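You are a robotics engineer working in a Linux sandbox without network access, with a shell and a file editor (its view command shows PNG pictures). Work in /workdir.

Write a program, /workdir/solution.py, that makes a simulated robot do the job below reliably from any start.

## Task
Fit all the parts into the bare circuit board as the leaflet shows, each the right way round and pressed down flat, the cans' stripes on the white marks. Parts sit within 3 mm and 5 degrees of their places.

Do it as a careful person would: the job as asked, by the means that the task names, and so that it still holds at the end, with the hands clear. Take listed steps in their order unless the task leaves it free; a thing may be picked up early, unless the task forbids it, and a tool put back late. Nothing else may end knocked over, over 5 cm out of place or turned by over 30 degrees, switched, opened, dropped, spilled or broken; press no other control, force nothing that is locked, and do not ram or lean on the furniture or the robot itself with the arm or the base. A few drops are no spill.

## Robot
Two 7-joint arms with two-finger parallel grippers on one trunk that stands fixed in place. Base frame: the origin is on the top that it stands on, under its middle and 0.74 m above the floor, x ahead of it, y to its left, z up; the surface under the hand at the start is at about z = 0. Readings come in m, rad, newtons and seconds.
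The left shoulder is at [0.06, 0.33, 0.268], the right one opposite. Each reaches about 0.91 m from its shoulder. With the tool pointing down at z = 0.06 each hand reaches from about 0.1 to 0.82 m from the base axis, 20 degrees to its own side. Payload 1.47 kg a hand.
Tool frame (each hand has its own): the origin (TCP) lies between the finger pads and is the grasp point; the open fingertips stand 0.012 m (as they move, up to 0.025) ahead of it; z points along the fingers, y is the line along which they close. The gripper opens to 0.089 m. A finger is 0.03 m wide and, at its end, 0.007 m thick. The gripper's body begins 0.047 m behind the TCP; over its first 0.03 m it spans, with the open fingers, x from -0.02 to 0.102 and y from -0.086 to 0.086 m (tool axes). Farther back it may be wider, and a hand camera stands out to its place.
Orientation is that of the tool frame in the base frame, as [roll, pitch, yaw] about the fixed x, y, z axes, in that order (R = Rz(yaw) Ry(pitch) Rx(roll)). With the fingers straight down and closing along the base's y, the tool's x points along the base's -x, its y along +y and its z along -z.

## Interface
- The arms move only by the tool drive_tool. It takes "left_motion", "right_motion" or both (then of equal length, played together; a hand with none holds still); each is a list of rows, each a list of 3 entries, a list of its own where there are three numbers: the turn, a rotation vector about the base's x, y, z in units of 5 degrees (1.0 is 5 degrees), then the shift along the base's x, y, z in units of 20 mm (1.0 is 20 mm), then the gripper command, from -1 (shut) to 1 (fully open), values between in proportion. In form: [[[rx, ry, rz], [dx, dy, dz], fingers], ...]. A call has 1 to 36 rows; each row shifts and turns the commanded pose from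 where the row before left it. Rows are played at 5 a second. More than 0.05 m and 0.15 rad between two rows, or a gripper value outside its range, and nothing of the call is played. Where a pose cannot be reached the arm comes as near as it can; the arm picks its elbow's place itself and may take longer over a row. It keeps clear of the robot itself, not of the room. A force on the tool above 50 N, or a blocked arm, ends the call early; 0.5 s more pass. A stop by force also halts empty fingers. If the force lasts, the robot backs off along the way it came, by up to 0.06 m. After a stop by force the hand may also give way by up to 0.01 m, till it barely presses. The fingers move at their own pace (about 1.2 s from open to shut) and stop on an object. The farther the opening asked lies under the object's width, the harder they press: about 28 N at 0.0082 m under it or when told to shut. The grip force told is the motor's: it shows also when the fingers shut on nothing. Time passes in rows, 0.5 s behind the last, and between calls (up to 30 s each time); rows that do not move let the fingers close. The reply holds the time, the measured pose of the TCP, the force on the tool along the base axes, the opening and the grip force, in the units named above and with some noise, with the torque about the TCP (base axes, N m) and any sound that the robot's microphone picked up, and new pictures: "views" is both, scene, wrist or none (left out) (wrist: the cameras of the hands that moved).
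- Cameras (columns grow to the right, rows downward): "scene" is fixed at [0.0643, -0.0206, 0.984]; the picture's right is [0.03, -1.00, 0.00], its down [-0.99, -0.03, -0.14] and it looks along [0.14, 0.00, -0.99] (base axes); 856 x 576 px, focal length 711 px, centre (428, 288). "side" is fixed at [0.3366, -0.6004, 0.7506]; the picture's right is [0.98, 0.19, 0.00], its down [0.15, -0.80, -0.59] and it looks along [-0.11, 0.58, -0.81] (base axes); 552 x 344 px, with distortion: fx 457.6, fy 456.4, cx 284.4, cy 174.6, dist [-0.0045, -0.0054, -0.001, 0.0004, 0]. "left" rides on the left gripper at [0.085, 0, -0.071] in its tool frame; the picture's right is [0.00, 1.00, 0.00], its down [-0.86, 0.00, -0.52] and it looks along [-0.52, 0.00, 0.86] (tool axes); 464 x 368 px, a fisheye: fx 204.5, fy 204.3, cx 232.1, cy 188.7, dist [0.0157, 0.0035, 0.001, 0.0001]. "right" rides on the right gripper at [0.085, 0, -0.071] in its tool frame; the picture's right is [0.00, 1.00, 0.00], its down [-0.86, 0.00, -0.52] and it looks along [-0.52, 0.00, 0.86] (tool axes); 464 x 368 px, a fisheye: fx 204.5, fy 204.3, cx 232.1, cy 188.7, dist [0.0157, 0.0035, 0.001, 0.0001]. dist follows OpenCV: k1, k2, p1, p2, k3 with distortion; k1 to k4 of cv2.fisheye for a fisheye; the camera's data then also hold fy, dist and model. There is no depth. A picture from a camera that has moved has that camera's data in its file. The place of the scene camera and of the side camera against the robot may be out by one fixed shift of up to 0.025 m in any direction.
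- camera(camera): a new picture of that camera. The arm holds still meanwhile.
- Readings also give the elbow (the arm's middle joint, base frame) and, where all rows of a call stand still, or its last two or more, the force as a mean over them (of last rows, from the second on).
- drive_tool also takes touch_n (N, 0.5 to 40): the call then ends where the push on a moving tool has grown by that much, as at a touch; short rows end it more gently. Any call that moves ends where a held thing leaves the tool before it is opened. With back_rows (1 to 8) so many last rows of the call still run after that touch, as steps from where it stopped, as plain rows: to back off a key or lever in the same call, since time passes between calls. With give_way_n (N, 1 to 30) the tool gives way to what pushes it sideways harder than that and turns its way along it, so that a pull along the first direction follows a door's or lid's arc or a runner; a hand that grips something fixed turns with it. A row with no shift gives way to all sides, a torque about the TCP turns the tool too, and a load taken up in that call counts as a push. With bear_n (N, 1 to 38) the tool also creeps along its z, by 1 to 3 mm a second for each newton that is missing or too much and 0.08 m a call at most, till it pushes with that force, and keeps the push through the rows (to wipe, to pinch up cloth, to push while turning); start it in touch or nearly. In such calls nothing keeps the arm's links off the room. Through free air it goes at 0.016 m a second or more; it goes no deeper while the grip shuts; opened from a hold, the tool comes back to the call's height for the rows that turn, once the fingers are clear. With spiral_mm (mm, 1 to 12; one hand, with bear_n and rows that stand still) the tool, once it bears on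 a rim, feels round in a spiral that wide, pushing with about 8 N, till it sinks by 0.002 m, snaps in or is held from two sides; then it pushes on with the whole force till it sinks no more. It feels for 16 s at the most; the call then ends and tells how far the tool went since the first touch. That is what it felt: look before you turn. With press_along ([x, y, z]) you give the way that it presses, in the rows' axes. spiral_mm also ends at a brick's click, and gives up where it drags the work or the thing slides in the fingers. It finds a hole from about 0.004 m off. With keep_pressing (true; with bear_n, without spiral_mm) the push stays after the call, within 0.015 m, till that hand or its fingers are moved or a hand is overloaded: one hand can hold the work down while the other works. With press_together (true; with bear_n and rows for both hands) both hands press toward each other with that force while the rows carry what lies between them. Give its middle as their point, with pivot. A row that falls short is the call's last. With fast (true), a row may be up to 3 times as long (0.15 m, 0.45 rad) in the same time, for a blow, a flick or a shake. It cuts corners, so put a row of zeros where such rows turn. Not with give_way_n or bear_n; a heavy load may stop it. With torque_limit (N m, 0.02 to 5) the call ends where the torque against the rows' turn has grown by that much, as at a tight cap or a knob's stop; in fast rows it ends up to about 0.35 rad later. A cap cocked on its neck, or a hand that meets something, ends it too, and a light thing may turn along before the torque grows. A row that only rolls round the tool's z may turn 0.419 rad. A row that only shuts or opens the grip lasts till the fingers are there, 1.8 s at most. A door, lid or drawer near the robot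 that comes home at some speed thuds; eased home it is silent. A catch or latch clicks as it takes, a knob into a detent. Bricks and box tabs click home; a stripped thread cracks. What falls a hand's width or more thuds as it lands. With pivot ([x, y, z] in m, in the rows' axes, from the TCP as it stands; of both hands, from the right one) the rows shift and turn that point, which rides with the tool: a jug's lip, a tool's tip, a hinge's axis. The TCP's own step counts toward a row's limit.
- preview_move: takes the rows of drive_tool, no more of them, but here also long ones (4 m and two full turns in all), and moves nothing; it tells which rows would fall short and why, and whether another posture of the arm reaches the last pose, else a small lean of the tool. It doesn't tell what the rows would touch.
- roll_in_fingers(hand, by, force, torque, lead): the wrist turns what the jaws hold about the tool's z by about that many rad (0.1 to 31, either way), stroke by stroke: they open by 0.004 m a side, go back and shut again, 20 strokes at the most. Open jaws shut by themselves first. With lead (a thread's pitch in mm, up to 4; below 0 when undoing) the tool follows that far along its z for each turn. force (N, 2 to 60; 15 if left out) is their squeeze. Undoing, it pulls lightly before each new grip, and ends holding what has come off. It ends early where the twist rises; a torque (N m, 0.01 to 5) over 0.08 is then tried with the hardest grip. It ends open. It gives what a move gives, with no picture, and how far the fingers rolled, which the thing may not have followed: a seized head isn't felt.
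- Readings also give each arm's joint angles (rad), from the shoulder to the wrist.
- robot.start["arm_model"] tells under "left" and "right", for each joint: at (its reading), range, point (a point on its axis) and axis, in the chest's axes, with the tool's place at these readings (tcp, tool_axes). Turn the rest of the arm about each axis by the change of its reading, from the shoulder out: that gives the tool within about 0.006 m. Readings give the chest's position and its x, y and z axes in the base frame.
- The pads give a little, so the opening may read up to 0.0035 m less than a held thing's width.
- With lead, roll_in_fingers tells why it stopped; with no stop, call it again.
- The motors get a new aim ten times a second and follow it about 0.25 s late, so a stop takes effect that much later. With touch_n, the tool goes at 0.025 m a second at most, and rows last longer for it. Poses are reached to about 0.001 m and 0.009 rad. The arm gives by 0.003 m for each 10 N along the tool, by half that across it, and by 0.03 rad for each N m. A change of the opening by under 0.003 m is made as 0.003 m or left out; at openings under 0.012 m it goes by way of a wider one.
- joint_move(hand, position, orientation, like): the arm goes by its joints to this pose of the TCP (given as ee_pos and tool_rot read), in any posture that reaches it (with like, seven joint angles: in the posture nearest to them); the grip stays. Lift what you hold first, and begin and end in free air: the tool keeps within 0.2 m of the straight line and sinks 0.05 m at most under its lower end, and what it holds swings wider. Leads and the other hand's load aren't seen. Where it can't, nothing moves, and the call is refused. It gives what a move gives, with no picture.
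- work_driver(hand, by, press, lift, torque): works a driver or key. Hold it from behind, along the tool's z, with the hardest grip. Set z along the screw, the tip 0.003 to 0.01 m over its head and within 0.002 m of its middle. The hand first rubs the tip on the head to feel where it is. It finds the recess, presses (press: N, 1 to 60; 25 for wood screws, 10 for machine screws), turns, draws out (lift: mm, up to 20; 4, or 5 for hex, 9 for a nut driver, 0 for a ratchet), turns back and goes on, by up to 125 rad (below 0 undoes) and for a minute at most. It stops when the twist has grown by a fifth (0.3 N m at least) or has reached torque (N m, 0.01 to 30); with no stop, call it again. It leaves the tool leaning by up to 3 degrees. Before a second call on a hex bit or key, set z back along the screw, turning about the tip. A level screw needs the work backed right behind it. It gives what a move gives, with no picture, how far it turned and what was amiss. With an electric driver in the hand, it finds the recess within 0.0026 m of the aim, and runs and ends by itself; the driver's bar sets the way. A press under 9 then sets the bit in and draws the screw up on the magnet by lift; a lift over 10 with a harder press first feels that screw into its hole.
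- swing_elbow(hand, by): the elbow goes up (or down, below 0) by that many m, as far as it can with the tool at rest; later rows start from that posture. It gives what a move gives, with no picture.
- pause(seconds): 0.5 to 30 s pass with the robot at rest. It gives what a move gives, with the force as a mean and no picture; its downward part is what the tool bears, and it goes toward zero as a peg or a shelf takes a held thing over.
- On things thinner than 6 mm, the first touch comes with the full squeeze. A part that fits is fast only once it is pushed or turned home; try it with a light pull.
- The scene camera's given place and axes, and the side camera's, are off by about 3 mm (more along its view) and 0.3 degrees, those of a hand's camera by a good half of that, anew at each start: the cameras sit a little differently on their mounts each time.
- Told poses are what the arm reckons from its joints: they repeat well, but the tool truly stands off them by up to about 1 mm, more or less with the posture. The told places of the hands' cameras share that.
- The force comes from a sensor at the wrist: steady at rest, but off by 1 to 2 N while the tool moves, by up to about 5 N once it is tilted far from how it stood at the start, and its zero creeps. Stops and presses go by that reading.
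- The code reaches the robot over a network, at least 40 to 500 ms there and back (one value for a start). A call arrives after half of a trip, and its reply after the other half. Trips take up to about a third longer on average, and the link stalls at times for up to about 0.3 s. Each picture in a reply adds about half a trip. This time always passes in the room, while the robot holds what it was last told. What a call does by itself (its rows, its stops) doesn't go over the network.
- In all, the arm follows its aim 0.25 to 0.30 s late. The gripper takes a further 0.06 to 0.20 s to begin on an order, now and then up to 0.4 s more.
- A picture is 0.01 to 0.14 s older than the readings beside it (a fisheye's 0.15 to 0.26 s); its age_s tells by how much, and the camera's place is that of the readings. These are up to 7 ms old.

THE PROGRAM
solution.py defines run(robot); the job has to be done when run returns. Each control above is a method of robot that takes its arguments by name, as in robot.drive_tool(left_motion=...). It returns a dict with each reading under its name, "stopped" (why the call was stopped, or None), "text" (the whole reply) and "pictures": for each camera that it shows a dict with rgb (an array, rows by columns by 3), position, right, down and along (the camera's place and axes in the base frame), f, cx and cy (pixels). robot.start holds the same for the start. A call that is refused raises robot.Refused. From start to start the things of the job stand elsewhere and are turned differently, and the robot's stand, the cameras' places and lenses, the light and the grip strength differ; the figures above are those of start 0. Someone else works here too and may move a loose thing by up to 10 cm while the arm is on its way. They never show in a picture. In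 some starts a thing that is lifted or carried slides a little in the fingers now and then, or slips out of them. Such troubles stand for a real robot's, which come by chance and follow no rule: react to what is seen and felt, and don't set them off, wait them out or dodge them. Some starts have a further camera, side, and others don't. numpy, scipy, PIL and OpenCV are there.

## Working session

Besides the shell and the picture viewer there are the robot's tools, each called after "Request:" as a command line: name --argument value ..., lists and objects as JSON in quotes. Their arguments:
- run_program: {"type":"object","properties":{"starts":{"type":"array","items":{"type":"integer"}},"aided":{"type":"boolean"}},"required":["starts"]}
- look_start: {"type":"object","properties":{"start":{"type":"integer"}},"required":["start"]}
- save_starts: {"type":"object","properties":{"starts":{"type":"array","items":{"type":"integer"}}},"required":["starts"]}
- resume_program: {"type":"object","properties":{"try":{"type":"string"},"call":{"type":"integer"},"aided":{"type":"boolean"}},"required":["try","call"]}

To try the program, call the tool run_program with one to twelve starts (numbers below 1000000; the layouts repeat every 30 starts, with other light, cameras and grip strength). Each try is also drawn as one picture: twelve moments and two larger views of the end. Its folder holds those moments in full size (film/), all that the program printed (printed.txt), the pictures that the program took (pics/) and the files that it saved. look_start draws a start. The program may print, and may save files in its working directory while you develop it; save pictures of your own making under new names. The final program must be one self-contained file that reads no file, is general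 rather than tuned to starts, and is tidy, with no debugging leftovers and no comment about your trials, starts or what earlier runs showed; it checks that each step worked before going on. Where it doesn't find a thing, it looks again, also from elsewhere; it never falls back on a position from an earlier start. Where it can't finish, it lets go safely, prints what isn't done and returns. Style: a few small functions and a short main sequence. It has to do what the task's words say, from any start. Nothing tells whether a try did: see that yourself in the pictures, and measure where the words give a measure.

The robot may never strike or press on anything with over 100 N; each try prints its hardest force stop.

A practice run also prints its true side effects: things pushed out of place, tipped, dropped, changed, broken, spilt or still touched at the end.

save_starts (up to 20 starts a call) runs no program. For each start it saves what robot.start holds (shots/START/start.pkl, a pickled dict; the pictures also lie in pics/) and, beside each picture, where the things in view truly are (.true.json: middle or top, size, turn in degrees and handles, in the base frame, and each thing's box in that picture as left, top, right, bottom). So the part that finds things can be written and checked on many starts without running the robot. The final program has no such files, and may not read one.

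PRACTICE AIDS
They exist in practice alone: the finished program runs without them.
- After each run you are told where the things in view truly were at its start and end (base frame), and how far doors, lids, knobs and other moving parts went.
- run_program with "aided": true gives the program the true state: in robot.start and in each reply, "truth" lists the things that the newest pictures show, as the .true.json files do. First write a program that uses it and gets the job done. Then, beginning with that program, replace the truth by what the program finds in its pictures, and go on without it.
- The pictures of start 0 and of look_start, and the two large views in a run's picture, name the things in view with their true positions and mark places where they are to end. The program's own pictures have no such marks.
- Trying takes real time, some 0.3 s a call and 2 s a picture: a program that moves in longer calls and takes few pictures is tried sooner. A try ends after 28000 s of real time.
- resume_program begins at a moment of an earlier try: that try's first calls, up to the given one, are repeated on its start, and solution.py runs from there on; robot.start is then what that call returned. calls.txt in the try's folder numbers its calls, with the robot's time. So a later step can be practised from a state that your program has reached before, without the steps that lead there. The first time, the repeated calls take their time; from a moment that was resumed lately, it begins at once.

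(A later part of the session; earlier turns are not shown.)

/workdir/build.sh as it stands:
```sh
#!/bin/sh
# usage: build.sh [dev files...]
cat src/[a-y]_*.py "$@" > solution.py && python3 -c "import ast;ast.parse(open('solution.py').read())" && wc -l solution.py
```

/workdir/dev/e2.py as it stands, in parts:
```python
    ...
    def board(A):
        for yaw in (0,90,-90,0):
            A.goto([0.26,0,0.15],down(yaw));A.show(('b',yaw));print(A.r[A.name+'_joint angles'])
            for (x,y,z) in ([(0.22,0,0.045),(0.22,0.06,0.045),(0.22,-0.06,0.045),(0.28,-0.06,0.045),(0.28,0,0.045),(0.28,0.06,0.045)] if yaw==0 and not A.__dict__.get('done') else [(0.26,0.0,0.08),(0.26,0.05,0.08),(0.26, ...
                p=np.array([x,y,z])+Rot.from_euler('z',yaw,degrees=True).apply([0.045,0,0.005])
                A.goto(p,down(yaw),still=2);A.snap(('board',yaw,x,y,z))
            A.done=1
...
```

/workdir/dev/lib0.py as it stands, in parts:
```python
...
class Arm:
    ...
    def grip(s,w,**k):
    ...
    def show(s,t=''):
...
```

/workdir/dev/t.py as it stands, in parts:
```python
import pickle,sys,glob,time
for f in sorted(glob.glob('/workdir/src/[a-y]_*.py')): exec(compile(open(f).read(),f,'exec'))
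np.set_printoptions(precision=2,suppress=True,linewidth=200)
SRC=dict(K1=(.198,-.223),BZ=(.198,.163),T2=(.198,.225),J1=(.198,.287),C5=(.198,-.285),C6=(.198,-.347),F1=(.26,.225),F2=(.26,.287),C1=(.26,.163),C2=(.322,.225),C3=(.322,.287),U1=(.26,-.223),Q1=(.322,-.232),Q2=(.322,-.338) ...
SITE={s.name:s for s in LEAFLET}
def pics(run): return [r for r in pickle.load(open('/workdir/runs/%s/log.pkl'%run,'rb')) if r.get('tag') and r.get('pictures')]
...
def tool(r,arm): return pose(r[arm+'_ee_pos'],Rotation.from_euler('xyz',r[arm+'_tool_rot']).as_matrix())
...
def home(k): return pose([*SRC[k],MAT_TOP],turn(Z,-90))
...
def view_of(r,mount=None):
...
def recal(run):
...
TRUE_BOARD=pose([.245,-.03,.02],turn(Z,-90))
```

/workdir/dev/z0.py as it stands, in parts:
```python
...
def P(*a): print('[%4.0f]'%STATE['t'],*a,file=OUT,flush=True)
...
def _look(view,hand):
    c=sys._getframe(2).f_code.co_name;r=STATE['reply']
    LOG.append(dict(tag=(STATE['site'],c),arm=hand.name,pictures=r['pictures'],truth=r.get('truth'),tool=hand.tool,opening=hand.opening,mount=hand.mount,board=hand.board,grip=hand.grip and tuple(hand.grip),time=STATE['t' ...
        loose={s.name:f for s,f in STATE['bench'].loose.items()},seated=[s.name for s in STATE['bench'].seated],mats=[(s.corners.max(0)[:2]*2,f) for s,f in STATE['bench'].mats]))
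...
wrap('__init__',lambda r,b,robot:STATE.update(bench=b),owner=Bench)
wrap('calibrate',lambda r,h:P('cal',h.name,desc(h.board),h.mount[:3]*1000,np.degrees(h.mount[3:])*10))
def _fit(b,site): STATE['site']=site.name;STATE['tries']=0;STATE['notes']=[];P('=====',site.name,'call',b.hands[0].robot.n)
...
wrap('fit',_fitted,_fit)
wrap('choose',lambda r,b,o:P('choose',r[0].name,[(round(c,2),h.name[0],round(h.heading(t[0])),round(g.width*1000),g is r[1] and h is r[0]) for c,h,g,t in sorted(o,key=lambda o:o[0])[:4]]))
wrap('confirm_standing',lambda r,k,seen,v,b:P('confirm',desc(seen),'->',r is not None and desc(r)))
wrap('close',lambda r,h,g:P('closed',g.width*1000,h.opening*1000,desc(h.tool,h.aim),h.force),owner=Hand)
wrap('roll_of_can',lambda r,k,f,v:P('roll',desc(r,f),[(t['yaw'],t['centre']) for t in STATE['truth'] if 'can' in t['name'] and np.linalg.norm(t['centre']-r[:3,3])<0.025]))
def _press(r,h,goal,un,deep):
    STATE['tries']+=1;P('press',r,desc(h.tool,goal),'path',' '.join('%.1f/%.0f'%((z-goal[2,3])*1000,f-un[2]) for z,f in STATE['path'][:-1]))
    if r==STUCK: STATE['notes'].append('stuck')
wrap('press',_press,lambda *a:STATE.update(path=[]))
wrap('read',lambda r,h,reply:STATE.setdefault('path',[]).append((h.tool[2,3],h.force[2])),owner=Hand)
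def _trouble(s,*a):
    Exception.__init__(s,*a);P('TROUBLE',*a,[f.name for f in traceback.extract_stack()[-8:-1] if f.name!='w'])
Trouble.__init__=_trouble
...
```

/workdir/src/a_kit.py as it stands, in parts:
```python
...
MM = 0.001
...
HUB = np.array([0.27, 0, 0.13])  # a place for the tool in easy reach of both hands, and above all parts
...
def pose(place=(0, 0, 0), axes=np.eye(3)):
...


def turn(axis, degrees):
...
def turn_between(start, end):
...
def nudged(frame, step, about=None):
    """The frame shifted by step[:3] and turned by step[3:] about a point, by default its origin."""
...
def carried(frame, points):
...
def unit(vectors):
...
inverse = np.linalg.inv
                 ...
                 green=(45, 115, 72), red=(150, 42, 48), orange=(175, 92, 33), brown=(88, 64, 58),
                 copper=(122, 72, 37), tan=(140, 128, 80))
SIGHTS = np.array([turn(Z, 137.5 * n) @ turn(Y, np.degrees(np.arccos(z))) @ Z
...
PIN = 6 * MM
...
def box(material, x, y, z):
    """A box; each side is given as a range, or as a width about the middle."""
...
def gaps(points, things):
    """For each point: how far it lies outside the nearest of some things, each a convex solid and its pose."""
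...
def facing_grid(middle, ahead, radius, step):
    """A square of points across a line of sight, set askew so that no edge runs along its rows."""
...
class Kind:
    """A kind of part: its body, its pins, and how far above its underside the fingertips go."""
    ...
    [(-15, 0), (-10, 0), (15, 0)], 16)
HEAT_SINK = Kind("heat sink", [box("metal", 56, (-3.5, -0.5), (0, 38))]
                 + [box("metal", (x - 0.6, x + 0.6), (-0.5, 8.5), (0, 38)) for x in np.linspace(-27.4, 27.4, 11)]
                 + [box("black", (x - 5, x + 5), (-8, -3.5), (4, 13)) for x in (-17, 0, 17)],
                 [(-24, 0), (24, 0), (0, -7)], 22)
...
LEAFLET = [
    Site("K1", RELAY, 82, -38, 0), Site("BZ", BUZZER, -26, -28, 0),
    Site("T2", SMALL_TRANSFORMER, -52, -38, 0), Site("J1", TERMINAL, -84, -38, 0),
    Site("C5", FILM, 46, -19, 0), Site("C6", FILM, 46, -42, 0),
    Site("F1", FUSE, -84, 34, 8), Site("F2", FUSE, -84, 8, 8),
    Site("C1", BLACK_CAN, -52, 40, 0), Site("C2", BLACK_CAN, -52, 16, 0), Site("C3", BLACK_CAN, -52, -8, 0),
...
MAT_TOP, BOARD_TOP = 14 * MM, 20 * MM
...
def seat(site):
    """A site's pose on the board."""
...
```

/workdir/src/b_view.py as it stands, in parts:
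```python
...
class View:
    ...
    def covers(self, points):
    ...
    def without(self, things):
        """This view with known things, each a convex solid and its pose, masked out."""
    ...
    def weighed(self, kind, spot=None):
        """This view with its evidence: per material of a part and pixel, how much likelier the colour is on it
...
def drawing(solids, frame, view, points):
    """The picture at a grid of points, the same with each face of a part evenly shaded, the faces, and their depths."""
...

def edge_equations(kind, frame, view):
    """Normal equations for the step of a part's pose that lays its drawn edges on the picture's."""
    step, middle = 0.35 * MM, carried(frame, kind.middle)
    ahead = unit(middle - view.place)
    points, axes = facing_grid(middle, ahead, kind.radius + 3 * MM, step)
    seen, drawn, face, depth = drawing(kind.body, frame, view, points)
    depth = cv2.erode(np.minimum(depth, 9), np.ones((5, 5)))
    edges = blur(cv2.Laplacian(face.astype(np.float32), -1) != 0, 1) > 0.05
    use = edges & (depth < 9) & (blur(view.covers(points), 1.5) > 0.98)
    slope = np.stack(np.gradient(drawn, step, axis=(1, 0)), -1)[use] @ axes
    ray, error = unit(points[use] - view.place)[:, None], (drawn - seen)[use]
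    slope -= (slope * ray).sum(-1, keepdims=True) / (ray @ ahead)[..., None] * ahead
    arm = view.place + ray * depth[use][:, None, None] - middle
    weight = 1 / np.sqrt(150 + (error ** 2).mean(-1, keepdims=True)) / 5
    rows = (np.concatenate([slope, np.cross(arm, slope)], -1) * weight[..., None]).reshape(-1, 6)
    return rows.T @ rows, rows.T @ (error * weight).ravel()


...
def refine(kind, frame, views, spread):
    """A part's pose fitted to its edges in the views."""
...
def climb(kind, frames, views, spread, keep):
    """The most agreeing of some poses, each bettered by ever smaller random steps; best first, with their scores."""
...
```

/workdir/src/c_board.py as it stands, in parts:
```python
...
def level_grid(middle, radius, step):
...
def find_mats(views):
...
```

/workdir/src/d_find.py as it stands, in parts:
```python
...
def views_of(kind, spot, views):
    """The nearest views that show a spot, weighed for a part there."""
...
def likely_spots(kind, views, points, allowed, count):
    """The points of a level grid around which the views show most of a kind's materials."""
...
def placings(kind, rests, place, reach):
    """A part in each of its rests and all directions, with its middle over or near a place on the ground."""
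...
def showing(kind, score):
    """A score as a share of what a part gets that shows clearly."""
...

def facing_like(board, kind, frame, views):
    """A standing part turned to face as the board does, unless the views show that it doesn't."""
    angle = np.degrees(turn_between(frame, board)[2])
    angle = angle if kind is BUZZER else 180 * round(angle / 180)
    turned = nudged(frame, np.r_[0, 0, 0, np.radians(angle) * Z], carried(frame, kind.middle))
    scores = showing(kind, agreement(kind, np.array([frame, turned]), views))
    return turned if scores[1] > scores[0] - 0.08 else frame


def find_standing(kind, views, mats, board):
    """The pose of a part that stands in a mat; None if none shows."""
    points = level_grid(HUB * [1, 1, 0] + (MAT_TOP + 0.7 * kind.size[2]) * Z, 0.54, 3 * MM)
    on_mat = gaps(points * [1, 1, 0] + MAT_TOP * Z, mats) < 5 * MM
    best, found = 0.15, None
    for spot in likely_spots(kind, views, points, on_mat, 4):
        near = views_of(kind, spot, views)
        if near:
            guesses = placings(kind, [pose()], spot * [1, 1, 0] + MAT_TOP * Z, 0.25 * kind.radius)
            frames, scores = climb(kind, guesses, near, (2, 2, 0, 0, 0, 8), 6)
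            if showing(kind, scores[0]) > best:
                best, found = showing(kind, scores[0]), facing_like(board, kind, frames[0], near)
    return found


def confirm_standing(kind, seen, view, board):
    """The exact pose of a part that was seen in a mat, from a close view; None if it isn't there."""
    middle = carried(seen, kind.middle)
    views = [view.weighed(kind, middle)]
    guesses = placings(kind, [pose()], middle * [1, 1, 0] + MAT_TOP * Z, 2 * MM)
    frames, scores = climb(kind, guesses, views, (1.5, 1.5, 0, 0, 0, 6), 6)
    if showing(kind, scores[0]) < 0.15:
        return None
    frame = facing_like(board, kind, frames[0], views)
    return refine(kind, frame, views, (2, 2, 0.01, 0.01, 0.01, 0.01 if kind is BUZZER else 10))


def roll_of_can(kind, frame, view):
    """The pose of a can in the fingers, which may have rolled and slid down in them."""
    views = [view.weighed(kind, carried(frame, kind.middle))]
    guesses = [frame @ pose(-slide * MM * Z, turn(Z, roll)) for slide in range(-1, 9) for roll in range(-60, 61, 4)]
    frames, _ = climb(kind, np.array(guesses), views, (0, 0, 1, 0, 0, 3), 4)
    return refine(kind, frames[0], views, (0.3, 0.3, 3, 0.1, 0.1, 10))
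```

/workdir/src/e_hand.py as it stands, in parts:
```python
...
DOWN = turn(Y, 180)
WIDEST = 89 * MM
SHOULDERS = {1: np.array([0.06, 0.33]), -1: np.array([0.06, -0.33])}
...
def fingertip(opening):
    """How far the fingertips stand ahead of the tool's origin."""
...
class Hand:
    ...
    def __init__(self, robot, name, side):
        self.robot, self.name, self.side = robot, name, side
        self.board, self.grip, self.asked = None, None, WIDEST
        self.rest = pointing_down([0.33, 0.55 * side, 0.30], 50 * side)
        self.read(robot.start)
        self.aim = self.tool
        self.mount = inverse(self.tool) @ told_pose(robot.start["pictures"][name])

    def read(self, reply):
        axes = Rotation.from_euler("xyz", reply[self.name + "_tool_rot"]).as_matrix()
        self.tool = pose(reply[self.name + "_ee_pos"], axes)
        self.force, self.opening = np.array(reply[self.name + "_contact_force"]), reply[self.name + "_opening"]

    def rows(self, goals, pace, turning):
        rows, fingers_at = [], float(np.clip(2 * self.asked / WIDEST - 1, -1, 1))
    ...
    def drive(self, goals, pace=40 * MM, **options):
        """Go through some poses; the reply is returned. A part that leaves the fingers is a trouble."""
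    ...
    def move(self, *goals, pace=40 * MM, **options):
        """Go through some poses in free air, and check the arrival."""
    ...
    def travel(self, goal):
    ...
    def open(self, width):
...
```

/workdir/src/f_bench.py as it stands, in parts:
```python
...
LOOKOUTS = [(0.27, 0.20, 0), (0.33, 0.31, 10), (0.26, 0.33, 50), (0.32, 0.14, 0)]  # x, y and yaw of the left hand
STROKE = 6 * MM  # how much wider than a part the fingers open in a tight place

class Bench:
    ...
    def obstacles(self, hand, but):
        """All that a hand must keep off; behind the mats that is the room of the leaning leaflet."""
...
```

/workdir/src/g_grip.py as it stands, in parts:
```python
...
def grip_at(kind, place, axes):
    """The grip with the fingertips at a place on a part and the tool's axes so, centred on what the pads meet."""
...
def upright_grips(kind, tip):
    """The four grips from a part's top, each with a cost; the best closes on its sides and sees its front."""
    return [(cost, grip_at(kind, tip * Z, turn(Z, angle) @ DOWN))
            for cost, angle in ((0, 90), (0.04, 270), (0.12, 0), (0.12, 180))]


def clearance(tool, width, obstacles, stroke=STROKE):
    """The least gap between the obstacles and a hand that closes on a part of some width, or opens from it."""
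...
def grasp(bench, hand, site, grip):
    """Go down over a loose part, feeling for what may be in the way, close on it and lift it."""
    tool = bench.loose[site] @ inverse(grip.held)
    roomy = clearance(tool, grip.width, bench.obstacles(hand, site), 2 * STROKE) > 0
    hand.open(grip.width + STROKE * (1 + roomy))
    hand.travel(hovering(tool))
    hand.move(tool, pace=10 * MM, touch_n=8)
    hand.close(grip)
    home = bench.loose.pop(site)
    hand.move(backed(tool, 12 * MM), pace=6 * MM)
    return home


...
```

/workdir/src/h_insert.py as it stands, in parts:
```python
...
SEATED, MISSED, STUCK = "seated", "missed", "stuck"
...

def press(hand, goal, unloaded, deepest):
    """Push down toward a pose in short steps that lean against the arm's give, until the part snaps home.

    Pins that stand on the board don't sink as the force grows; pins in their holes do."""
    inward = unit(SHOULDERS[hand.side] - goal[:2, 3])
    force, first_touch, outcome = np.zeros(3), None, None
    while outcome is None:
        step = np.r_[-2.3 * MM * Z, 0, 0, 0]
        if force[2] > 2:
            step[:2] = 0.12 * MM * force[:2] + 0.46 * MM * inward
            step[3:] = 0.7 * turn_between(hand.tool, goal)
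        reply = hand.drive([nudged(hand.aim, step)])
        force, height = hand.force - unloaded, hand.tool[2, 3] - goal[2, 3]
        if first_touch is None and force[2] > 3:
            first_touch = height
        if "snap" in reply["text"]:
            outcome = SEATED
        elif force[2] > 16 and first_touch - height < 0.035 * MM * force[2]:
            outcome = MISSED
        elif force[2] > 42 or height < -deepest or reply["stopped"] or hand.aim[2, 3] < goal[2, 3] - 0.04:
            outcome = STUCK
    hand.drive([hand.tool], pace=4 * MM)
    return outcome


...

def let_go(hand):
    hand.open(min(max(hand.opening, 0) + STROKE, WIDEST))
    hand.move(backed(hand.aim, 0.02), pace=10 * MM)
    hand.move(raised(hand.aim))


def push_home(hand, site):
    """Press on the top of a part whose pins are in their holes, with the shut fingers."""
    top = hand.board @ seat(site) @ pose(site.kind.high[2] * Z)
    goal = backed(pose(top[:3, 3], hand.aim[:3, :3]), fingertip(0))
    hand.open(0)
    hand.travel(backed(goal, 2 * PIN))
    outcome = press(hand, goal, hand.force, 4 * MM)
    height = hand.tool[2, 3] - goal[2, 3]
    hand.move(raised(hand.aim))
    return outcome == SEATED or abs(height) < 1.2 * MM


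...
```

View /workdir/v/a.png

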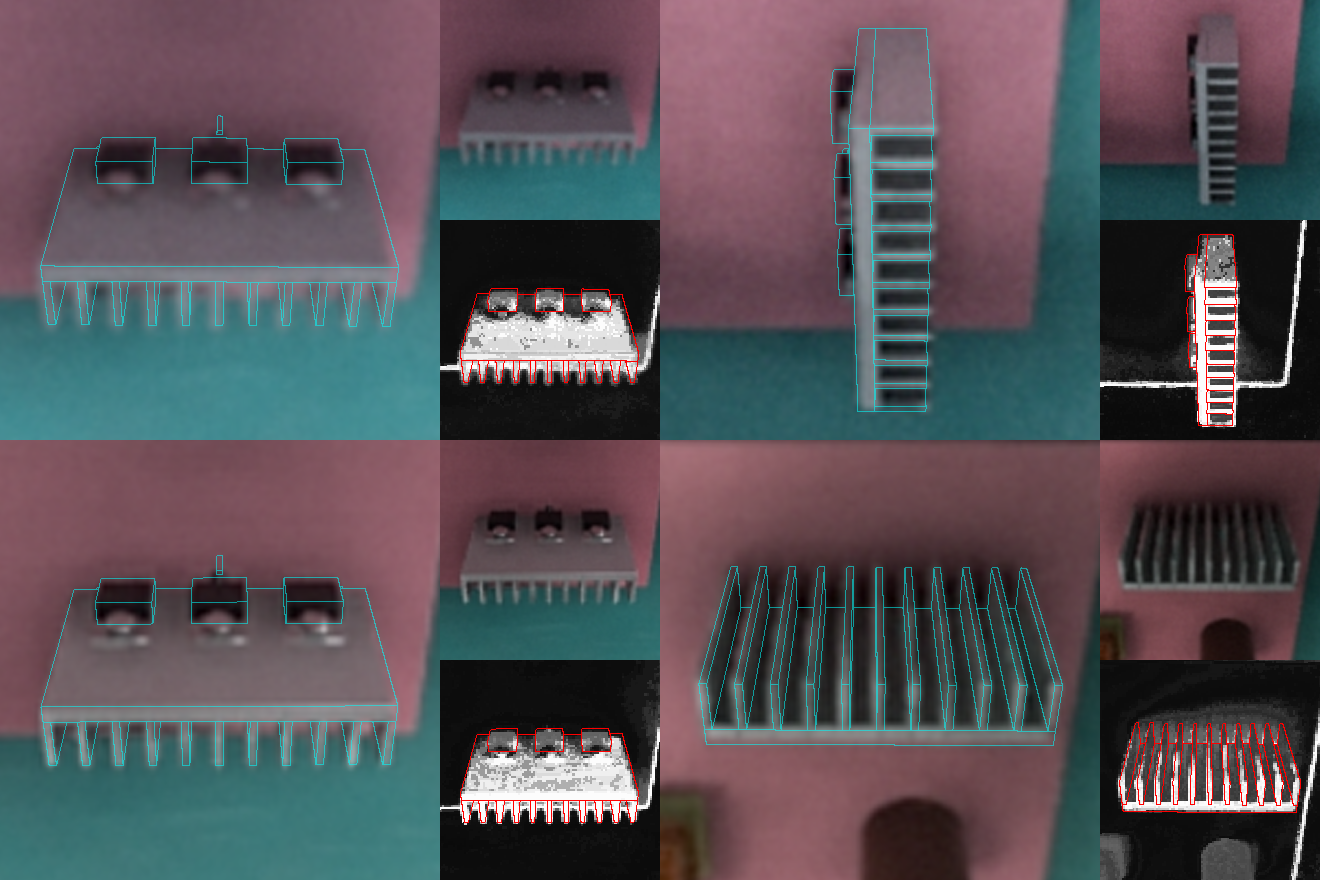

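```bash
cd /workdir && python3 - <<'E'
def sub(p,*pairs):
    p='/workdir/src/'+p;s=open(p).read()
    for a,b in pairs:
        assert s.count(a)==1,(p,a,s.count(a));s=s.replace(a,b)
    open(p,'w').write(s)
sub('a_kit.py',('tan=(140, 128, 80))','tan=(140, 128, 80), shaded=(85, 85, 88))'),
 ('''HEAT_SINK = Kind("heat sink", [box("metal", 56, (-3.5, -0.5), (0, 38))]
                 + [box("metal", (x - 0.6, x + 0.6), (-0.5, 8.5), (0, 38)) for x in np.linspace(-27.4, 27.4, 11)]''',
 '''HEAT_SINK = Kind("heat sink", [box("metal", 56, (-3.5, -0.5), (0, 38))]
                 + [box("shaded", (x - 0.6, x + 0.6), (-0.5, 8.5), (0, 38)) for x in np.linspace(-27.4, 27.4, 11)]
                 + [box("shaded", 54, (-0.5, -0.4), (0, 37.8))]'''))
sub('b_view.py',('''def edge_equations(''','''def likeness(kind, frames, views):
    """For some poses of a part at one spot: how well its colours show there, and the same less what its drawing
    leaves unexplained; both per area of the part."""
    middle = carried(frames[0], kind.middle)
    materials = np.array([kind.materials.index(solid.material) for solid in kind.body] + [-1])
    colours, errors, area = np.zeros((3, len(frames)))
    for view in views:
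        points, _ = facing_grid(middle, unit(middle - view.place), kind.radius + 6 * MM, 0.5 * MM)
        shown, cells = view.covers(points), view.cells(points)
        for number, frame in enumerate(frames):
            seen, drawn, face, _ = drawing(kind.body, frame, view, points)
            colours[number] += view.evidence[(materials[face // 6], *cells)].sum()
            errors[number] += np.log1p(((seen - drawn) ** 2).mean(-1) / 40)[shown].sum()
            area[number] += (face >= 0).sum()
    return colours / area, (colours - 2 * errors) / area.mean()


def edge_equations('''))
s=open('/workdir/src/d_find.py').read()
a=s.index('def facing_like');b=s.index('def roll_of_can')
s=s[:a]+'''def find_standing(kind, views, mats, board):
    """The rough pose of a part that stands in a mat; None if none shows."""
    points = level_grid(HUB * [1, 1, 0] + (MAT_TOP + 0.7 * kind.size[2]) * Z, 0.54, 3 * MM)
    on_mat = gaps(points * [1, 1, 0] + MAT_TOP * Z, mats) < 5 * MM
    best, found = 0.15, None
    for spot in likely_spots(kind, views, points, on_mat, 4):
        near = views_of(kind, spot, views)
        if near:
            guesses = placings(kind, [pose()], spot * [1, 1, 0] + MAT_TOP * Z, 0.25 * kind.radius)
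            frames, scores = climb(kind, guesses, near, (2, 2, 0, 0, 0, 8), 6)
            if showing(kind, scores[0]) > best:
                best, found = showing(kind, scores[0]), (frames[0], near)
    return found and settle_standing(kind, *found, board)[0]


def settle_standing(kind, frame, views, board):
    """The exact pose of a part that stands about so, and how well its colours show. It is taken to face as
    the board does unless the views show that it doesn't."""
    middle = carried(frame, kind.middle)
    ahead = unit((middle - views[0].place) * [1, 1, 0])
    square = nudged(frame, np.r_[0, 0, 0, turn_between(frame, board)[2] * Z], middle)
    frames = [refine(kind, pose(shift * MM * ahead) @ square, views, (2, 2, 0.01, 0.01, 0.01, 0.01))
              for shift in (0, -2.5, 2.5)]
    frames += [refine(kind, nudged(frame, np.r_[0, 0, 0, angle * Z], middle), views, (2, 2, 0.01, 0.01, 0.01, 10))
               for angle in (0, np.pi)]
    colours, scores = likeness(kind, frames, views)
    best = np.argmax(scores + [0.2, 0.2, 0.2, 0, 0])
    return frames[best], colours[best]


def confirm_standing(kind, seen, view, board):
    """The exact pose of a part that was seen in a mat, from a close view; None if it isn't there."""
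    middle = carried(seen, kind.middle)
    views = [view.weighed(kind, middle)]
    guesses = placings(kind, [pose()], middle * [1, 1, 0] + (board[2, 3] - BOARD_TOP + MAT_TOP) * Z, 2 * MM)
    frame, colours = settle_standing(kind, climb(kind, guesses, views, (1.5, 1.5, 0, 0, 0, 6), 6)[0][0], views, board)
    return frame if colours > 0.1 else None


'''+s[b:]
open('/workdir/src/d_find.py','w').write(s)
E
cat > dev/v21.py <<'E'
exec(open('dev/t.py').read())
for run in sys.argv[1:]:
  L,C=recal(run) if run<'019' else (pics(run),None)
  B={r['arm']:r['board'] for r in L}
  V=[view_of(r) for r in L if r['tag'][1]=='look_round'][:8];t=time.time()
  mats=find_mats(V);out=[]
  for s in sorted(LEAFLET,key=lambda s:-s.kind.size.prod()):
        F=find_standing(s.kind,V,mats,B['left'])
        if F is None: out.append(s.name+':NONE');continue
        e=min((F[:2,3]-SRC[x.name] for x in LEAFLET if x.kind is s.kind),key=np.linalg.norm)
        out.append('%s %.1f %.0f°'%(s.name,np.linalg.norm(e)*1000,np.degrees(turn_between(B['left'],F)[2])))
        V=[v.without([(s.kind.hull,F)]) for v in V]
  print(run,' | '.join(out),'%.1fs'%(time.time()-t))
  seen=set();out=[]
  for r in L:
    k,c=r['tag']
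    if c=='take_standing' and k not in seen:
        seen.add(k);kind=SITE[k].kind;S=r['loose'].get(k)
        mid=r['tool'][:2,3];k0=min((x.name for x in LEAFLET if x.kind is kind),key=lambda n:np.linalg.norm(mid-SRC[n]))
        H=pose((r['board']-TRUE_BOARD)[:3,3])@home(k0)
        v=view_of(r).without([(SITE[n].kind.hull,f) for n,f in r['loose'].items() if n!=k])
        F=confirm_standing(kind,pose([.002,-.001,0])@H,v,r['board'])
        out.append('%s %s %.0f° %.2f'%(k,((F-H)[:2,3]*1000).round(1),np.degrees(turn_between(r['board'],F)[2]),likeness(kind,[F],[v.weighed(kind,carried(F,kind.middle))])[0][0]) if F is not None else k+' NONE')
  print('    ',' | '.join(out))
E
python3 dev/v21.py 018_start1 018_start2
```

```text
018_start1 T1 0.3 0° | Q1 3.0 0° | Q2 0.6 -0° | C4 0.3 0° | L1 0.6 -0° | U1 0.0 -0° | C1 0.5 -0° | C2 1.0 -0° | C3 1.0 0° | T2 0.5 -0° | K1 0.3 0° | C5 0.1 -0° | C6 0.2 -0° | J1 0.8 -0° | F1 0.8 0° | F2 0.7 0° | BZ 0.4 -0° 86.6s
     K1 [ 0.3 -0.5] -0° 0.93 | BZ [-0.1 -0. ] 0° 1.19 | T2 [ 0.2 -0.2] -0° 0.68 | J1 [ 0.4 -0.2] 0° 1.15 | C5 [-0.  -0.3] -0° 1.75 | C6 [ 0.6 -0.4] -0° 1.78 | F1 [ 0.  -0.2] -0° 1.08 | F2 [-0.4 -0. ] -0° 0.55 | C1 [-0.  0.] 0° 1.37 | C2 [-0.2  0.2] 0° 1.19 | C3 [-0.6 -0.5] 0° 1.16 | U1 [1.3 0.6] 0° 0.27 | Q1 [ 0.2 -0.7] -0° 0.66 | Q2 [0.4 0.3] 0° 1.08 | C4 [ 0.2 -0.1] -0° 1.34 | L1 [ 0.7 -0.4] -0° 1.52 | T1 [-0.4 -0.3] 0° 1.06
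018_start2 T1 0.6 0° | Q1 8.0 -179° | Q2 2.4 0° | C4 1.2 0° | L1 0.6 0° | U1 0.8 0° | C1 0.4 -0° | C2 0.5 0° | C3 0.4 -0° | T2 0.2 0° | K1 0.8 0° | C5 1.2 -0° | C6 1.1 -0° | J1 0.2 -0° | F1 0.0 0° | F2 0.1 0° | BZ 0.2 -0° 86.2s
     K1 [-0.2 -0.2] 0° 0.96 | BZ [-0.2 -0.3] -0° 1.14 | T2 [0.  0.1] -0° 0.59 | J1 [-0.6  0.1] 0° 1.14 | C5 [ 0.3 -0.2] -0° 1.57 | C6 [ 0.4 -0.2] -0° 1.69 | F1 [-0.  -0.2] 0° 1.15 | F2 [-0.1 -0.5] -0° 0.96 | C1 [ 0.1 -0.2] 0° 1.33 | C2 [-0.3 -0. ] 0° 1.22 | C3 [-0.3 -0.3] -0° 1.23 | U1 [0.5 0.4] 0° 0.24 | Q1 [ 0.1 -0.3] 0° 0.79 | Q2 [0.8 0.6] 0° 0.97 | C4 [-0.2 -0.2] -0° 1.33 | L1 [ 0.6 -0.7] -0° 1.19 | T1 [0.  0.1] -0° 0.99
```

```bash
cd /workdir && cat > dev/sub.py <<'E'
def sub(p,*pairs):
    p='/workdir/src/'+p if not p.startswith('/') else p;s=open(p).read()
    for a,b in pairs:
        assert s.count(a)==1,(p,a,s.count(a));s=s.replace(a,b)
    open(p,'w').write(s)
def between(p,a,b,new):
    p='/workdir/src/'+p;s=open(p).read();i=s.index(a);j=s.index(b,i) if b else len(s)
    open(p,'w').write(s[:i]+new+s[j:])
E
python3 - <<'E'
exec(open('/workdir/dev/sub.py').read())
between('d_find.py','def find_standing','def roll_of_can','''def stand_at(kind, spot, views, board):
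    """A part that stands in a mat near a spot: its best pose that faces as the board does and its best of all,
    and how well each shows."""
    place = np.r_[spot[:2], board[2, 3] - BOARD_TOP + MAT_TOP]
    square = turn(Z, np.degrees(np.arctan2(board[1, 0], board[0, 0])))
    guesses = placings(kind, [pose(axes=square)], place, 0.25 * kind.radius)
    climbs = [climb(kind, guesses[::24], views, (2, 2, 0, 0, 0, 0), 3), climb(kind, guesses, views, (2, 2, 0, 0, 0, 8), 6)]
    return [frames[0] for frames, _ in climbs], np.array([showing(kind, scores[0]) for _, scores in climbs])


def find_standing(kind, views, mats, board):
    """The rough pose of a part that stands in a mat; None if none shows."""
    points = level_grid(HUB * [1, 1, 0] + (MAT_TOP + 0.7 * kind.size[2]) * Z, 0.54, 3 * MM)
    on_mat = gaps(points * [1, 1, 0] + MAT_TOP * Z, mats) < 5 * MM
    best, found = 0.15, None
    for spot in likely_spots(kind, views, points, on_mat, 4):
        near = views_of(kind, spot, views)
        if near:
            frames, scores = stand_at(kind, spot, near, board)
            if scores.max() > best:
                best, found = scores.max(), frames[int(scores[1] > scores[0] + 0.15)]
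    return found


def confirm_standing(kind, seen, view, board):
    """The exact pose of a part that was seen in a mat, from a close view; None if it isn't there.
    It is taken to face as the board does unless the view shows that it doesn't."""
    middle = carried(seen, kind.middle)
    views, ahead = [view.weighed(kind, middle)], unit((middle - view.place) * [1, 1, 0])
    (square, free), _ = stand_at(kind, middle, views, board)
    frames = [refine(kind, pose(shift * MM * ahead) @ square, views, (2, 2, 0.01, 0.01, 0.01, 0.01))
              for shift in (0, -2.5, 2.5)] + [refine(kind, free, views, (2, 2, 0.01, 0.01, 0.01, 10))]
    colours, scores = likeness(kind, frames, views)
    best = np.argmax(scores + [0.2, 0.2, 0.2, 0])
    return frames[best] if colours[best] > 0.1 else None


''')
sub('f_bench.py',('STROKE = 6 * MM','STROKE = 4.5 * MM'))
sub('g_grip.py',('''    """The four grips from a part's top, each with a cost; the best closes on its sides and sees its front."""
    return [(cost, grip_at(kind, tip * Z, turn(Z, angle) @ DOWN))
            for cost, angle in ((0, 90), (0.04, 270), (0.12, 0), (0.12, 180))]''',
'''    """The four grips from a part's top, each with a cost; the best closes on its sides and sees its front,
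    which matters most on a part that can roll."""
    return [(cost * (1 + 5 * kind.rolls), grip_at(kind, tip * Z, turn(Z, angle) @ DOWN))
            for cost, angle in ((0, 90), (0.05, 270), (0.15, 0), (0.15, 180))]'''),
('''    roomy = clearance(tool, grip.width, bench.obstacles(hand, site), 2 * STROKE) > 0
    hand.open(grip.width + STROKE * (1 + roomy))''','''    roomy = clearance(tool, grip.width, bench.obstacles(hand, site), 3 * STROKE) > 0
    hand.open(grip.width + STROKE * (1 + 2 * roomy))'''))
sub('e_hand.py',('''        self.board, self.grip, self.asked = None, None, WIDEST
''','''        self.board, self.grip, self.asked, self.snapped = None, None, WIDEST, False
'''),('''reply[self.name + "_opening"]
''','''reply[self.name + "_opening"]
        self.snapped |= "snap" in reply.get("text", "")
'''))
between('h_insert.py','def press','def let_go','''def missing(path):
    """Whether a push, given as its forces and heights, stands on the board: pins in their holes sink with the force."""
    force, height = path[-1]
    touching = [(earlier, at) for earlier, at in path if earlier > 3]
    lighter = [at for earlier, at in touching if earlier < force - 9]
    if force < 15 or not lighter:
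        return False
    sunk = touching[0][1] - height
    return sunk < 0.035 * MM * force or (sunk < 1.8 * MM and lighter[-1] - height < 0.3 * MM)


def press(hand, goal, unloaded, deepest, captured=False):
    """Push down toward a pose in short steps that lean against the arm's give, until the part snaps home."""
    inward = unit(SHOULDERS[hand.side] - goal[:2, 3])
    force, path, outcome = np.zeros(3), [], None
    hand.snapped = False
    while outcome is None:
        step = np.r_[-2.3 * MM * Z, 0, 0, 0]
        if force[2] > 2:
            step[:2] = 0.12 * MM * force[:2] + 0.46 * MM * inward
            step[3:] = 0.7 * turn_between(hand.tool, goal)
        reply = hand.drive([nudged(hand.aim, step)])
        force, height = hand.force - unloaded, hand.tool[2, 3] - goal[2, 3]
        path.append((force[2], height))
        if hand.snapped:
            outcome = SEATED
        elif not captured and missing(path):
            outcome = MISSED
        elif force[2] > 41 or height < -deepest or reply["stopped"] or hand.aim[2, 3] < goal[2, 3] - 0.04:
            outcome = STUCK
    hand.drive([hand.tool], pace=4 * MM)
    return SEATED if hand.snapped else outcome


def feel_in(hand, site, held, offsets):
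    """Try the held part in its holes, at one offset after another while its pins miss them."""
    goal = hand.board @ seat(site) @ inverse(held)
    hand.travel(pose(0.03 * Z) @ goal)
    unloaded, height = hand.force, 2 * PIN
    margin = -carried(inverse(held), fingertip(hand.grip.width) * Z)[2]
    for offset in offsets:
        hand.move(pose(offset + height * Z) @ goal, pace=10 * MM)
        outcome = press(hand, goal, unloaded, min(-margin - 0.5 * MM, 4 * MM))
        if outcome != MISSED:
            return outcome
        height = hand.tool[2, 3] - goal[2, 3] + 4.5 * MM
        hand.drive([pose(5 * MM * Z) @ hand.aim])
    return MISSED


''')
sub('h_insert.py',('outcome = press(hand, goal, hand.force, 4 * MM)','outcome = press(hand, goal, hand.force, 4 * MM, captured=True)'))
sub('/workdir/dev/z0.py',("def _press(r,h,goal,un,deep):","def _press(r,h,goal,un,deep,**k):"),("lambda *a:STATE.update(path=[])","lambda *a,**k:STATE.update(path=[])"),
 ("h.mount[:3]*1000,np.degrees(h.mount[3:])*10","h.mount[:3,3]*1000"),("tool=hand.tool,opening","tool=view.tool,opening"),("(round(c,2),h.name[0]","(round(float(c),2),h.name[0]"),
 ("P('closed',g.width*1000,h.opening*1000,","P('closed %.1f %.1f'%(g.width*1000,h.opening*1000),"),("traceback.extract_stack()[-8:-1] if f.name!='w']","traceback.extract_stack()[-8:-1] if f.name not in('w','run','<module>','_run_code')]"))
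E
grep -n "margin" src/h_insert.py; python3 dev/v21.py 018_start1 018_start2 | cut -c1-330; ./build.sh dev/z0.py; python3 -c "
import pickle;print(repr(pickle.load(open('/workdir/shots/0/start.pkl','rb'))['text'])[:300])"
```

```text
48:    margin = -carried(inverse(held), fingertip(hand.grip.width) * Z)[2]
51:        outcome = press(hand, goal, unloaded, min(-margin - 0.5 * MM, 4 * MM))
018_start1 T1 0.3 0° | Q1 1.7 0° | Q2 0.8 0° | C4 0.4 0° | L1 0.3 0° | U1 0.6 0° | C1 0.8 0° | C2 1.5 0° | C3 1.5 0° | T2 0.7 0° | K1 1.1 0° | C5 0.6 0° | C6 0.4 0° | J1 0.5 0° | F1 0.9 0° | F2 1.3 0° | BZ 0.7 0° 16.3s
     K1 [ 0.3 -0.5] 0° 0.93 | BZ [-0.1 -0. ] 0° 1.19 | T2 [ 0.3 -0.2] 0° 0.69 | J1 [ 0.5 -0.2] -0° 1.15 | C5 [-0.1 -0.3] 0° 1.75 | C6 [ 0.5 -0.3] 0° 1.80 | F1 [ 0.  -0.2] 0° 1.08 | F2 [-0.4  0. ] 0° 0.54 | C1 [-0.  0.] 0° 1.37 | C2 [-0.2  0.2] 0° 1.19 | C3 [-0.6 -0.5] 0° 1.16 | U1 [1.2 0.5] 0° 0.28 | Q1 [ 0.3 -0.7] -0° 0.67 | Q2
018_start2 T1 0.9 0° | Q1 0.9 0° | Q2 1.0 0° | C4 1.4 0° | L1 1.1 0° | U1 0.9 0° | C1 0.7 0° | C2 0.6 0° | C3 0.6 0° | T2 0.4 0° | K1 0.4 0° | C5 0.9 0° | C6 1.8 0° | J1 0.3 0° | F1 0.6 0° | F2 0.3 0° | BZ 0.2 0° 15.1s
     K1 [-0.2 -0.2] 0° 0.96 | BZ [-0.2 -0.3] -0° 1.15 | T2 [-0.2  0.1] -0° 0.57 | J1 [-0.6  0.1] 0° 1.15 | C5 [ 0.3 -0.2] 0° 1.57 | C6 [ 0.4 -0.2] 0° 1.69 | F1 [ 0.1 -0.2] 0° 1.19 | F2 [-0.1 -0.5] -0° 0.94 | C1 [ 0.1 -0.2] 0° 1.33 | C2 [-0.3 -0. ] 0° 1.21 | C3 [-0.3 -0.3] 0° 1.23 | U1 [0.5 0.4] 0° 0.24 | Q1 [ 0.1 -0.3] 0° 0.80 |
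1082 solution.py
'time: 0.0\nleft_ee_pos: [0.4141, 0.2065, 0.2776]\nleft_tool_rot: [-3.141, 0.0, -3.141]\nleft_contact_force: [0.0, 0.0, 0.0]\nleft_torque: [0.0, 0.0, 0.0]\nleft_opening: 0.0888\nleft_finger_force: 0.1\nleft_joint angles: [0.661, -0.363, -0.281, 2.244, -0.105, 1.25, -2.712]\nleft_elbow: [0.0239, 0.37
```

```bash
cd /workdir && python3 - <<'E'
exec(open('/workdir/dev/sub.py').read())
sub('h_insert.py',("    margin = -carried(inverse(held), fingertip(hand.grip.width) * Z)[2]\n","    tip = carried(inverse(held), fingertip(hand.grip.width) * Z)[2]\n"),("min(-margin - 0.5 * MM, 4 * MM)","min(tip - 0.5 * MM, 4 * MM)"))
E
./build.sh dev/z0.py
```

```text
1082 solution.py
```

Request:
run_program --starts '[1,2,3,7]' --aided true

```text
start 1: the program crashed; ended at 8 s after 4 calls; force stops 0; side effects: none; picture: runs/019_start1/film.png
truly, at the start (base frame, m): round buzzer middle [0.198, 0.163, 0.016], turned -90.0 degrees; blue relay middle [0.198, -0.223, 0.019], turned -90.0 degrees; green terminal connector middle [0.198, 0.287, 0.02], turned -90.0 degrees; small transformer middle [0.198, 0.225, 0.02], turned -90.0 degrees; red film capacitor middle [0.198, -0.285, 0.021], turned -90.0 degrees; red film capacitor middle [0.198, -0.347, 0.021], turned -90.0 degrees; orange blade fuse middle [0.26, 0.287, 0.017], turned -90.0 degrees; orange blade fuse middle [0.26, 0.225, 0.017], turned -90.0 degrees; black can capacitor middle [0.322, 0.287, 0.024], turned -90.0 degrees; black can capacitor middle [0.322, 0.225, 0.024], turned -90.0 degrees; black can capacitor middle [0.26, 0.163, 0.024], turned -90.0 degrees; green control card middle [0.259, -0.223, 0.025], turned -90.0 degrees; heat sink middle [0.323, -0.232, 0.03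], turned -90.0 degrees; heat sink middle [0.323, -0.338, 0.03], turned -90.0 degrees; copper ring inductor middle [0.26, -0.291, 0.03], turned -90.0 degrees; brown can capacitor middle [0.26, -0.347, 0.031], turned -90.0 degrees
truly, at the end (base frame, m): round buzzer middle [0.198, 0.163, 0.016], turned -90.0 degrees; blue relay middle [0.198, -0.223, 0.019], turned -90.0 degrees; green terminal connector middle [0.198, 0.287, 0.02], turned -90.0 degrees; small transformer middle [0.198, 0.225, 0.02], turned -90.0 degrees; red film capacitor middle [0.198, -0.285, 0.021], turned -90.0 degrees; red film capacitor middle [0.198, -0.347, 0.021], turned -90.0 degrees; orange blade fuse middle [0.26, 0.287, 0.017], turned -90.0 degrees; orange blade fuse middle [0.26, 0.225, 0.017], turned -90.0 degrees; black can capacitor middle [0.322, 0.287, 0.024], turned -90.0 degrees; black can capacitor middle [0.322, 0.225, 0.024], turned -90.0 degrees; black can capacitor middle [0.26, 0.163, 0.024], turned -90.0 degrees; green control card middle [0.259, -0.223, 0.025], turned -90.0 degrees; heat sink middle [0.323, -0.232, 0.03], turned -90.0 degrees; heat sink middle [0.323, -0.338, 0.03], turned -90.0 degrees; copper ring inductor middle [0.26, -0.291, 0.03], turned -90.0 degrees; brown can capacitor middle [0.26, -0.347, 0.031], turned -90.0 degrees
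 cpu 0
Traceback (most recent call last):
  File "solution.py", line 1080, in run
    try: _run(spy)
         ~~~~^^^^^
  File "solution.py", line 1012, in run
    survey(bench)
    ~~~~~~^^^^^^^
  File "solution.py", line 783, in survey
    calibrate(hand)
    ~~~~~~~~~^^^^^^
  File "solution.py", line 1033, in w
    r=f(*a,**k)
  File "solution.py", line 754, in calibrate
    views = [hand.look()]
             ~~~~~~~~~^^
  File "solution.py", line 1033, in w
    r=f(*a,**k)
  File "solution.py", line 710, in look
    self.read(reply)
    ~~~~~~~~~^^^^^^^
  File "solution.py", line 1033, in w
    r=f(*a,**k)
  File "solution.py", line 627, in read
    axes = Rotation.from_euler("xyz", reply[self.name + "_tool_rot"]).as_matrix()
                                      ~~~~~^^^^^^^^^^^^^^^^^^^^^^^^^
KeyError: 'right_tool_rot'

start 2: the program crashed; ended at 7 s after 4 calls; force stops 0; side effects: none; picture: runs/019_start2/film.png
truly, at the start (base frame, m): round buzzer middle [0.198, 0.163, 0.016], turned -90.0 degrees; blue relay middle [0.198, -0.223, 0.019], turned -90.0 degrees; green terminal connector middle [0.198, 0.287, 0.02], turned -90.0 degrees; small transformer middle [0.198, 0.225, 0.02], turned -90.0 degrees; red film capacitor middle [0.198, -0.285, 0.021], turned -90.0 degrees; red film capacitor middle [0.198, -0.347, 0.021], turned -90.0 degrees; orange blade fuse middle [0.26, 0.287, 0.017], turned -90.0 degrees; orange blade fuse middle [0.26, 0.225, 0.017], turned -90.0 degrees; black can capacitor middle [0.322, 0.287, 0.024], turned -90.0 degrees; black can capacitor middle [0.322, 0.225, 0.024], turned -90.0 degrees; black can capacitor middle [0.26, 0.163, 0.024], turned -90.0 degrees; green control card middle [0.259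, -0.223, 0.025], turned -90.0 degrees; heat sink middle [0.323, -0.232, 0.03], turned -90.0 degrees; heat sink middle [0.323, -0.338, 0.03], turned -90.0 degrees; copper ring inductor middle [0.26, -0.291, 0.03], turned -90.0 degrees; brown can capacitor middle [0.26, -0.347, 0.031], turned -90.0 degrees
truly, at the end (base frame, m): round buzzer middle [0.198, 0.163, 0.016], turned -90.0 degrees; blue relay middle [0.198, -0.223, 0.019], turned -90.0 degrees; green terminal connector middle [0.198, 0.287, 0.02], turned -90.0 degrees; small transformer middle [0.198, 0.225, 0.02], turned -90.0 degrees; red film capacitor middle [0.198, -0.285, 0.021], turned -90.0 degrees; red film capacitor middle [0.198, -0.347, 0.021], turned -90.0 degrees; orange blade fuse middle [0.26, 0.287, 0.017], turned -90.0 degrees; orange blade fuse middle [0.26, 0.225, 0.017], turned -90.0 degrees; black can capacitor middle [0.322, 0.287, 0.024], turned -90.0 degrees; black can capacitor middle [0.322, 0.225, 0.024], turned -90.0 degrees; black can capacitor middle [0.26, 0.163, 0.024], turned -90.0 degrees; green control card middle [0.259, -0.223, 0.025], turned -90.0 degrees; heat sink middle [0.323, -0.232, 0.03], turned -90.0 degrees; heat sink middle [0.323, -0.338, 0.03], turned -90.0 degrees; copper ring inductor middle [0.26, -0.291, 0.03], turned -90.0 degrees; brown can capacitor middle [0.26, -0.347, 0.031], turned -90.0 degrees
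 cpu 0
Traceback (most recent call last):
  File "solution.py", line 1080, in run
    try: _run(spy)
         ~~~~^^^^^
  File "solution.py", line 1012, in run
    survey(bench)
    ~~~~~~^^^^^^^
  File "solution.py", line 783, in survey
    calibrate(hand)
    ~~~~~~~~~^^^^^^
  File "solution.py", line 1033, in w
    r=f(*a,**k)
  File "solution.py", line 754, in calibrate
    views = [hand.look()]
             ~~~~~~~~~^^
  File "solution.py", line 1033, in w
    r=f(*a,**k)
  File "solution.py", line 710, in look
    self.read(reply)
    ~~~~~~~~~^^^^^^^
  File "solution.py", line 1033, in w
    r=f(*a,**k)
  File "solution.py", line 627, in read
    axes = Rotation.from_euler("xyz", reply[self.name + "_tool_rot"]).as_matrix()
                                      ~~~~~^^^^^^^^^^^^^^^^^^^^^^^^^
KeyError: 'right_tool_rot'

start 3: the program crashed; ended at 8 s after 4 calls; force stops 0; side effects: none; picture: runs/019_start3/film.png
truly, at the start (base frame, m): round buzzer middle [0.198, 0.163, 0.016], turned -90.0 degrees; blue relay middle [0.198, -0.223, 0.019], turned -90.0 degrees; green terminal connector middle [0.198, 0.287, 0.02], turned -90.0 degrees; small transformer middle [0.198, 0.225, 0.02], turned -90.0 degrees; red film capacitor middle [0.198, -0.285, 0.021], turned -90.0 degrees; red film capacitor middle [0.198, -0.347, 0.021], turned -90.0 degrees; orange blade fuse middle [0.26, 0.287, 0.017], turned -90.0 degrees; orange blade fuse middle [0.26, 0.225, 0.017], turned -90.0 degrees; black can capacitor middle [0.322, 0.287, 0.024], turned -90.0 degrees; black can capacitor middle [0.322, 0.225, 0.024], turned -90.0 degrees; black can capacitor middle [0.26, 0.163, 0.024], turned -90.0 degrees; green control card middle [0.259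, -0.223, 0.025], turned -90.0 degrees; heat sink middle [0.323, -0.232, 0.03], turned -90.0 degrees; heat sink middle [0.323, -0.338, 0.03], turned -90.0 degrees; copper ring inductor middle [0.26, -0.291, 0.03], turned -90.0 degrees; brown can capacitor middle [0.26, -0.347, 0.031], turned -90.0 degrees
truly, at the end (base frame, m): round buzzer middle [0.198, 0.163, 0.016], turned -90.0 degrees; blue relay middle [0.198, -0.223, 0.019], turned -90.0 degrees; green terminal connector middle [0.198, 0.287, 0.02], turned -90.0 degrees; small transformer middle [0.198, 0.225, 0.02], turned -90.0 degrees; red film capacitor middle [0.198, -0.285, 0.021], turned -90.0 degrees; red film capacitor middle [0.198, -0.347, 0.021], turned -90.0 degrees; orange blade fuse middle [0.26, 0.287, 0.017], turned -90.0 degrees; orange blade fuse middle [0.26, 0.225, 0.017], turned -90.0 degrees; black can capacitor middle [0.322, 0.287, 0.024], turned -90.0 degrees; black can capacitor middle [0.322, 0.225, 0.024], turned -90.0 degrees; black can capacitor middle [0.26, 0.163, 0.024], turned -90.0 degrees; green control card middle [0.259, -0.223, 0.025], turned -90.0 degrees; heat sink middle [0.323, -0.232, 0.03], turned -90.0 degrees; heat sink middle [0.323, -0.338, 0.03], turned -90.0 degrees; copper ring inductor middle [0.26, -0.291, 0.03], turned -90.0 degrees; brown can capacitor middle [0.26, -0.347, 0.031], turned -90.0 degrees
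 cpu 0
Traceback (most recent call last):
  File "solution.py", line 1080, in run
    try: _run(spy)
         ~~~~^^^^^
  File "solution.py", line 1012, in run
    survey(bench)
    ~~~~~~^^^^^^^
  File "solution.py", line 783, in survey
    calibrate(hand)
    ~~~~~~~~~^^^^^^
  File "solution.py", line 1033, in w
    r=f(*a,**k)
  File "solution.py", line 754, in calibrate
    views = [hand.look()]
             ~~~~~~~~~^^
  File "solution.py", line 1033, in w
    r=f(*a,**k)
  File "solution.py", line 710, in look
    self.read(reply)
    ~~~~~~~~~^^^^^^^
  File "solution.py", line 1033, in w
    r=f(*a,**k)
  File "solution.py", line 627, in read
    axes = Rotation.from_euler("xyz", reply[self.name + "_tool_rot"]).as_matrix()
                                      ~~~~~^^^^^^^^^^^^^^^^^^^^^^^^^
KeyError: 'right_tool_rot'

start 7: the program crashed; ended at 7 s after 4 calls; force stops 0; side effects: none; picture: runs/019_start7/film.png
truly, at the start (base frame, m): round buzzer middle [0.198, 0.163, 0.016], turned -90.0 degrees; blue relay middle [0.198, -0.223, 0.019], turned -90.0 degrees; green terminal connector middle [0.198, 0.287, 0.02], turned -90.0 degrees; small transformer middle [0.198, 0.225, 0.02], turned -90.0 degrees; red film capacitor middle [0.198, -0.285, 0.021], turned -90.0 degrees; red film capacitor middle [0.198, -0.347, 0.021], turned -90.0 degrees; orange blade fuse middle [0.26, 0.287, 0.017], turned -90.0 degrees; orange blade fuse middle [0.26, 0.225, 0.017], turned -90.0 degrees; black can capacitor middle [0.322, 0.287, 0.024], turned -90.0 degrees; black can capacitor middle [0.322, 0.225, 0.024], turned -90.0 degrees; black can capacitor middle [0.26, 0.163, 0.024], turned -90.0 degrees; green control card middle [0.259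, -0.223, 0.025], turned -90.0 degrees; heat sink middle [0.323, -0.232, 0.03], turned -90.0 degrees; heat sink middle [0.323, -0.338, 0.03], turned -90.0 degrees; copper ring inductor middle [0.26, -0.291, 0.03], turned -90.0 degrees; brown can capacitor middle [0.26, -0.347, 0.031], turned -90.0 degrees
truly, at the end (base frame, m): round buzzer middle [0.198, 0.163, 0.016], turned -90.0 degrees; blue relay middle [0.198, -0.223, 0.019], turned -90.0 degrees; green terminal connector middle [0.198, 0.287, 0.02], turned -90.0 degrees; small transformer middle [0.198, 0.225, 0.02], turned -90.0 degrees; red film capacitor middle [0.198, -0.285, 0.021], turned -90.0 degrees; red film capacitor middle [0.198, -0.347, 0.021], turned -90.0 degrees; orange blade fuse middle [0.26, 0.287, 0.017], turned -90.0 degrees; orange blade fuse middle [0.26, 0.225, 0.017], turned -90.0 degrees; black can capacitor middle [0.322, 0.287, 0.024], turned -90.0 degrees; black can capacitor middle [0.322, 0.225, 0.024], turned -90.0 degrees; black can capacitor middle [0.26, 0.163, 0.024], turned -90.0 degrees; green control card middle [0.259, -0.223, 0.025], turned -90.0 degrees; heat sink middle [0.323, -0.232, 0.03], turned -90.0 degrees; heat sink middle [0.323, -0.338, 0.03], turned -90.0 degrees; copper ring inductor middle [0.26, -0.291, 0.03], turned -90.0 degrees; brown can capacitor middle [0.26, -0.347, 0.031], turned -90.0 degrees
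 cpu 0
Traceback (most recent call last):
  File "solution.py", line 1080, in run
    try: _run(spy)
         ~~~~^^^^^
  File "solution.py", line 1012, in run
    survey(bench)
    ~~~~~~^^^^^^^
  File "solution.py", line 783, in survey
    calibrate(hand)
    ~~~~~~~~~^^^^^^
  File "solution.py", line 1033, in w
    r=f(*a,**k)
  File "solution.py", line 754, in calibrate
    views = [hand.look()]
             ~~~~~~~~~^^
  File "solution.py", line 1033, in w
    r=f(*a,**k)
  File "solution.py", line 710, in look
    self.read(reply)
    ~~~~~~~~~^^^^^^^
  File "solution.py", line 1033, in w
    r=f(*a,**k)
  File "solution.py", line 627, in read
    axes = Rotation.from_euler("xyz", reply[self.name + "_tool_rot"]).as_matrix()
                                      ~~~~~^^^^^^^^^^^^^^^^^^^^^^^^^
KeyError: 'right_tool_rot'
```

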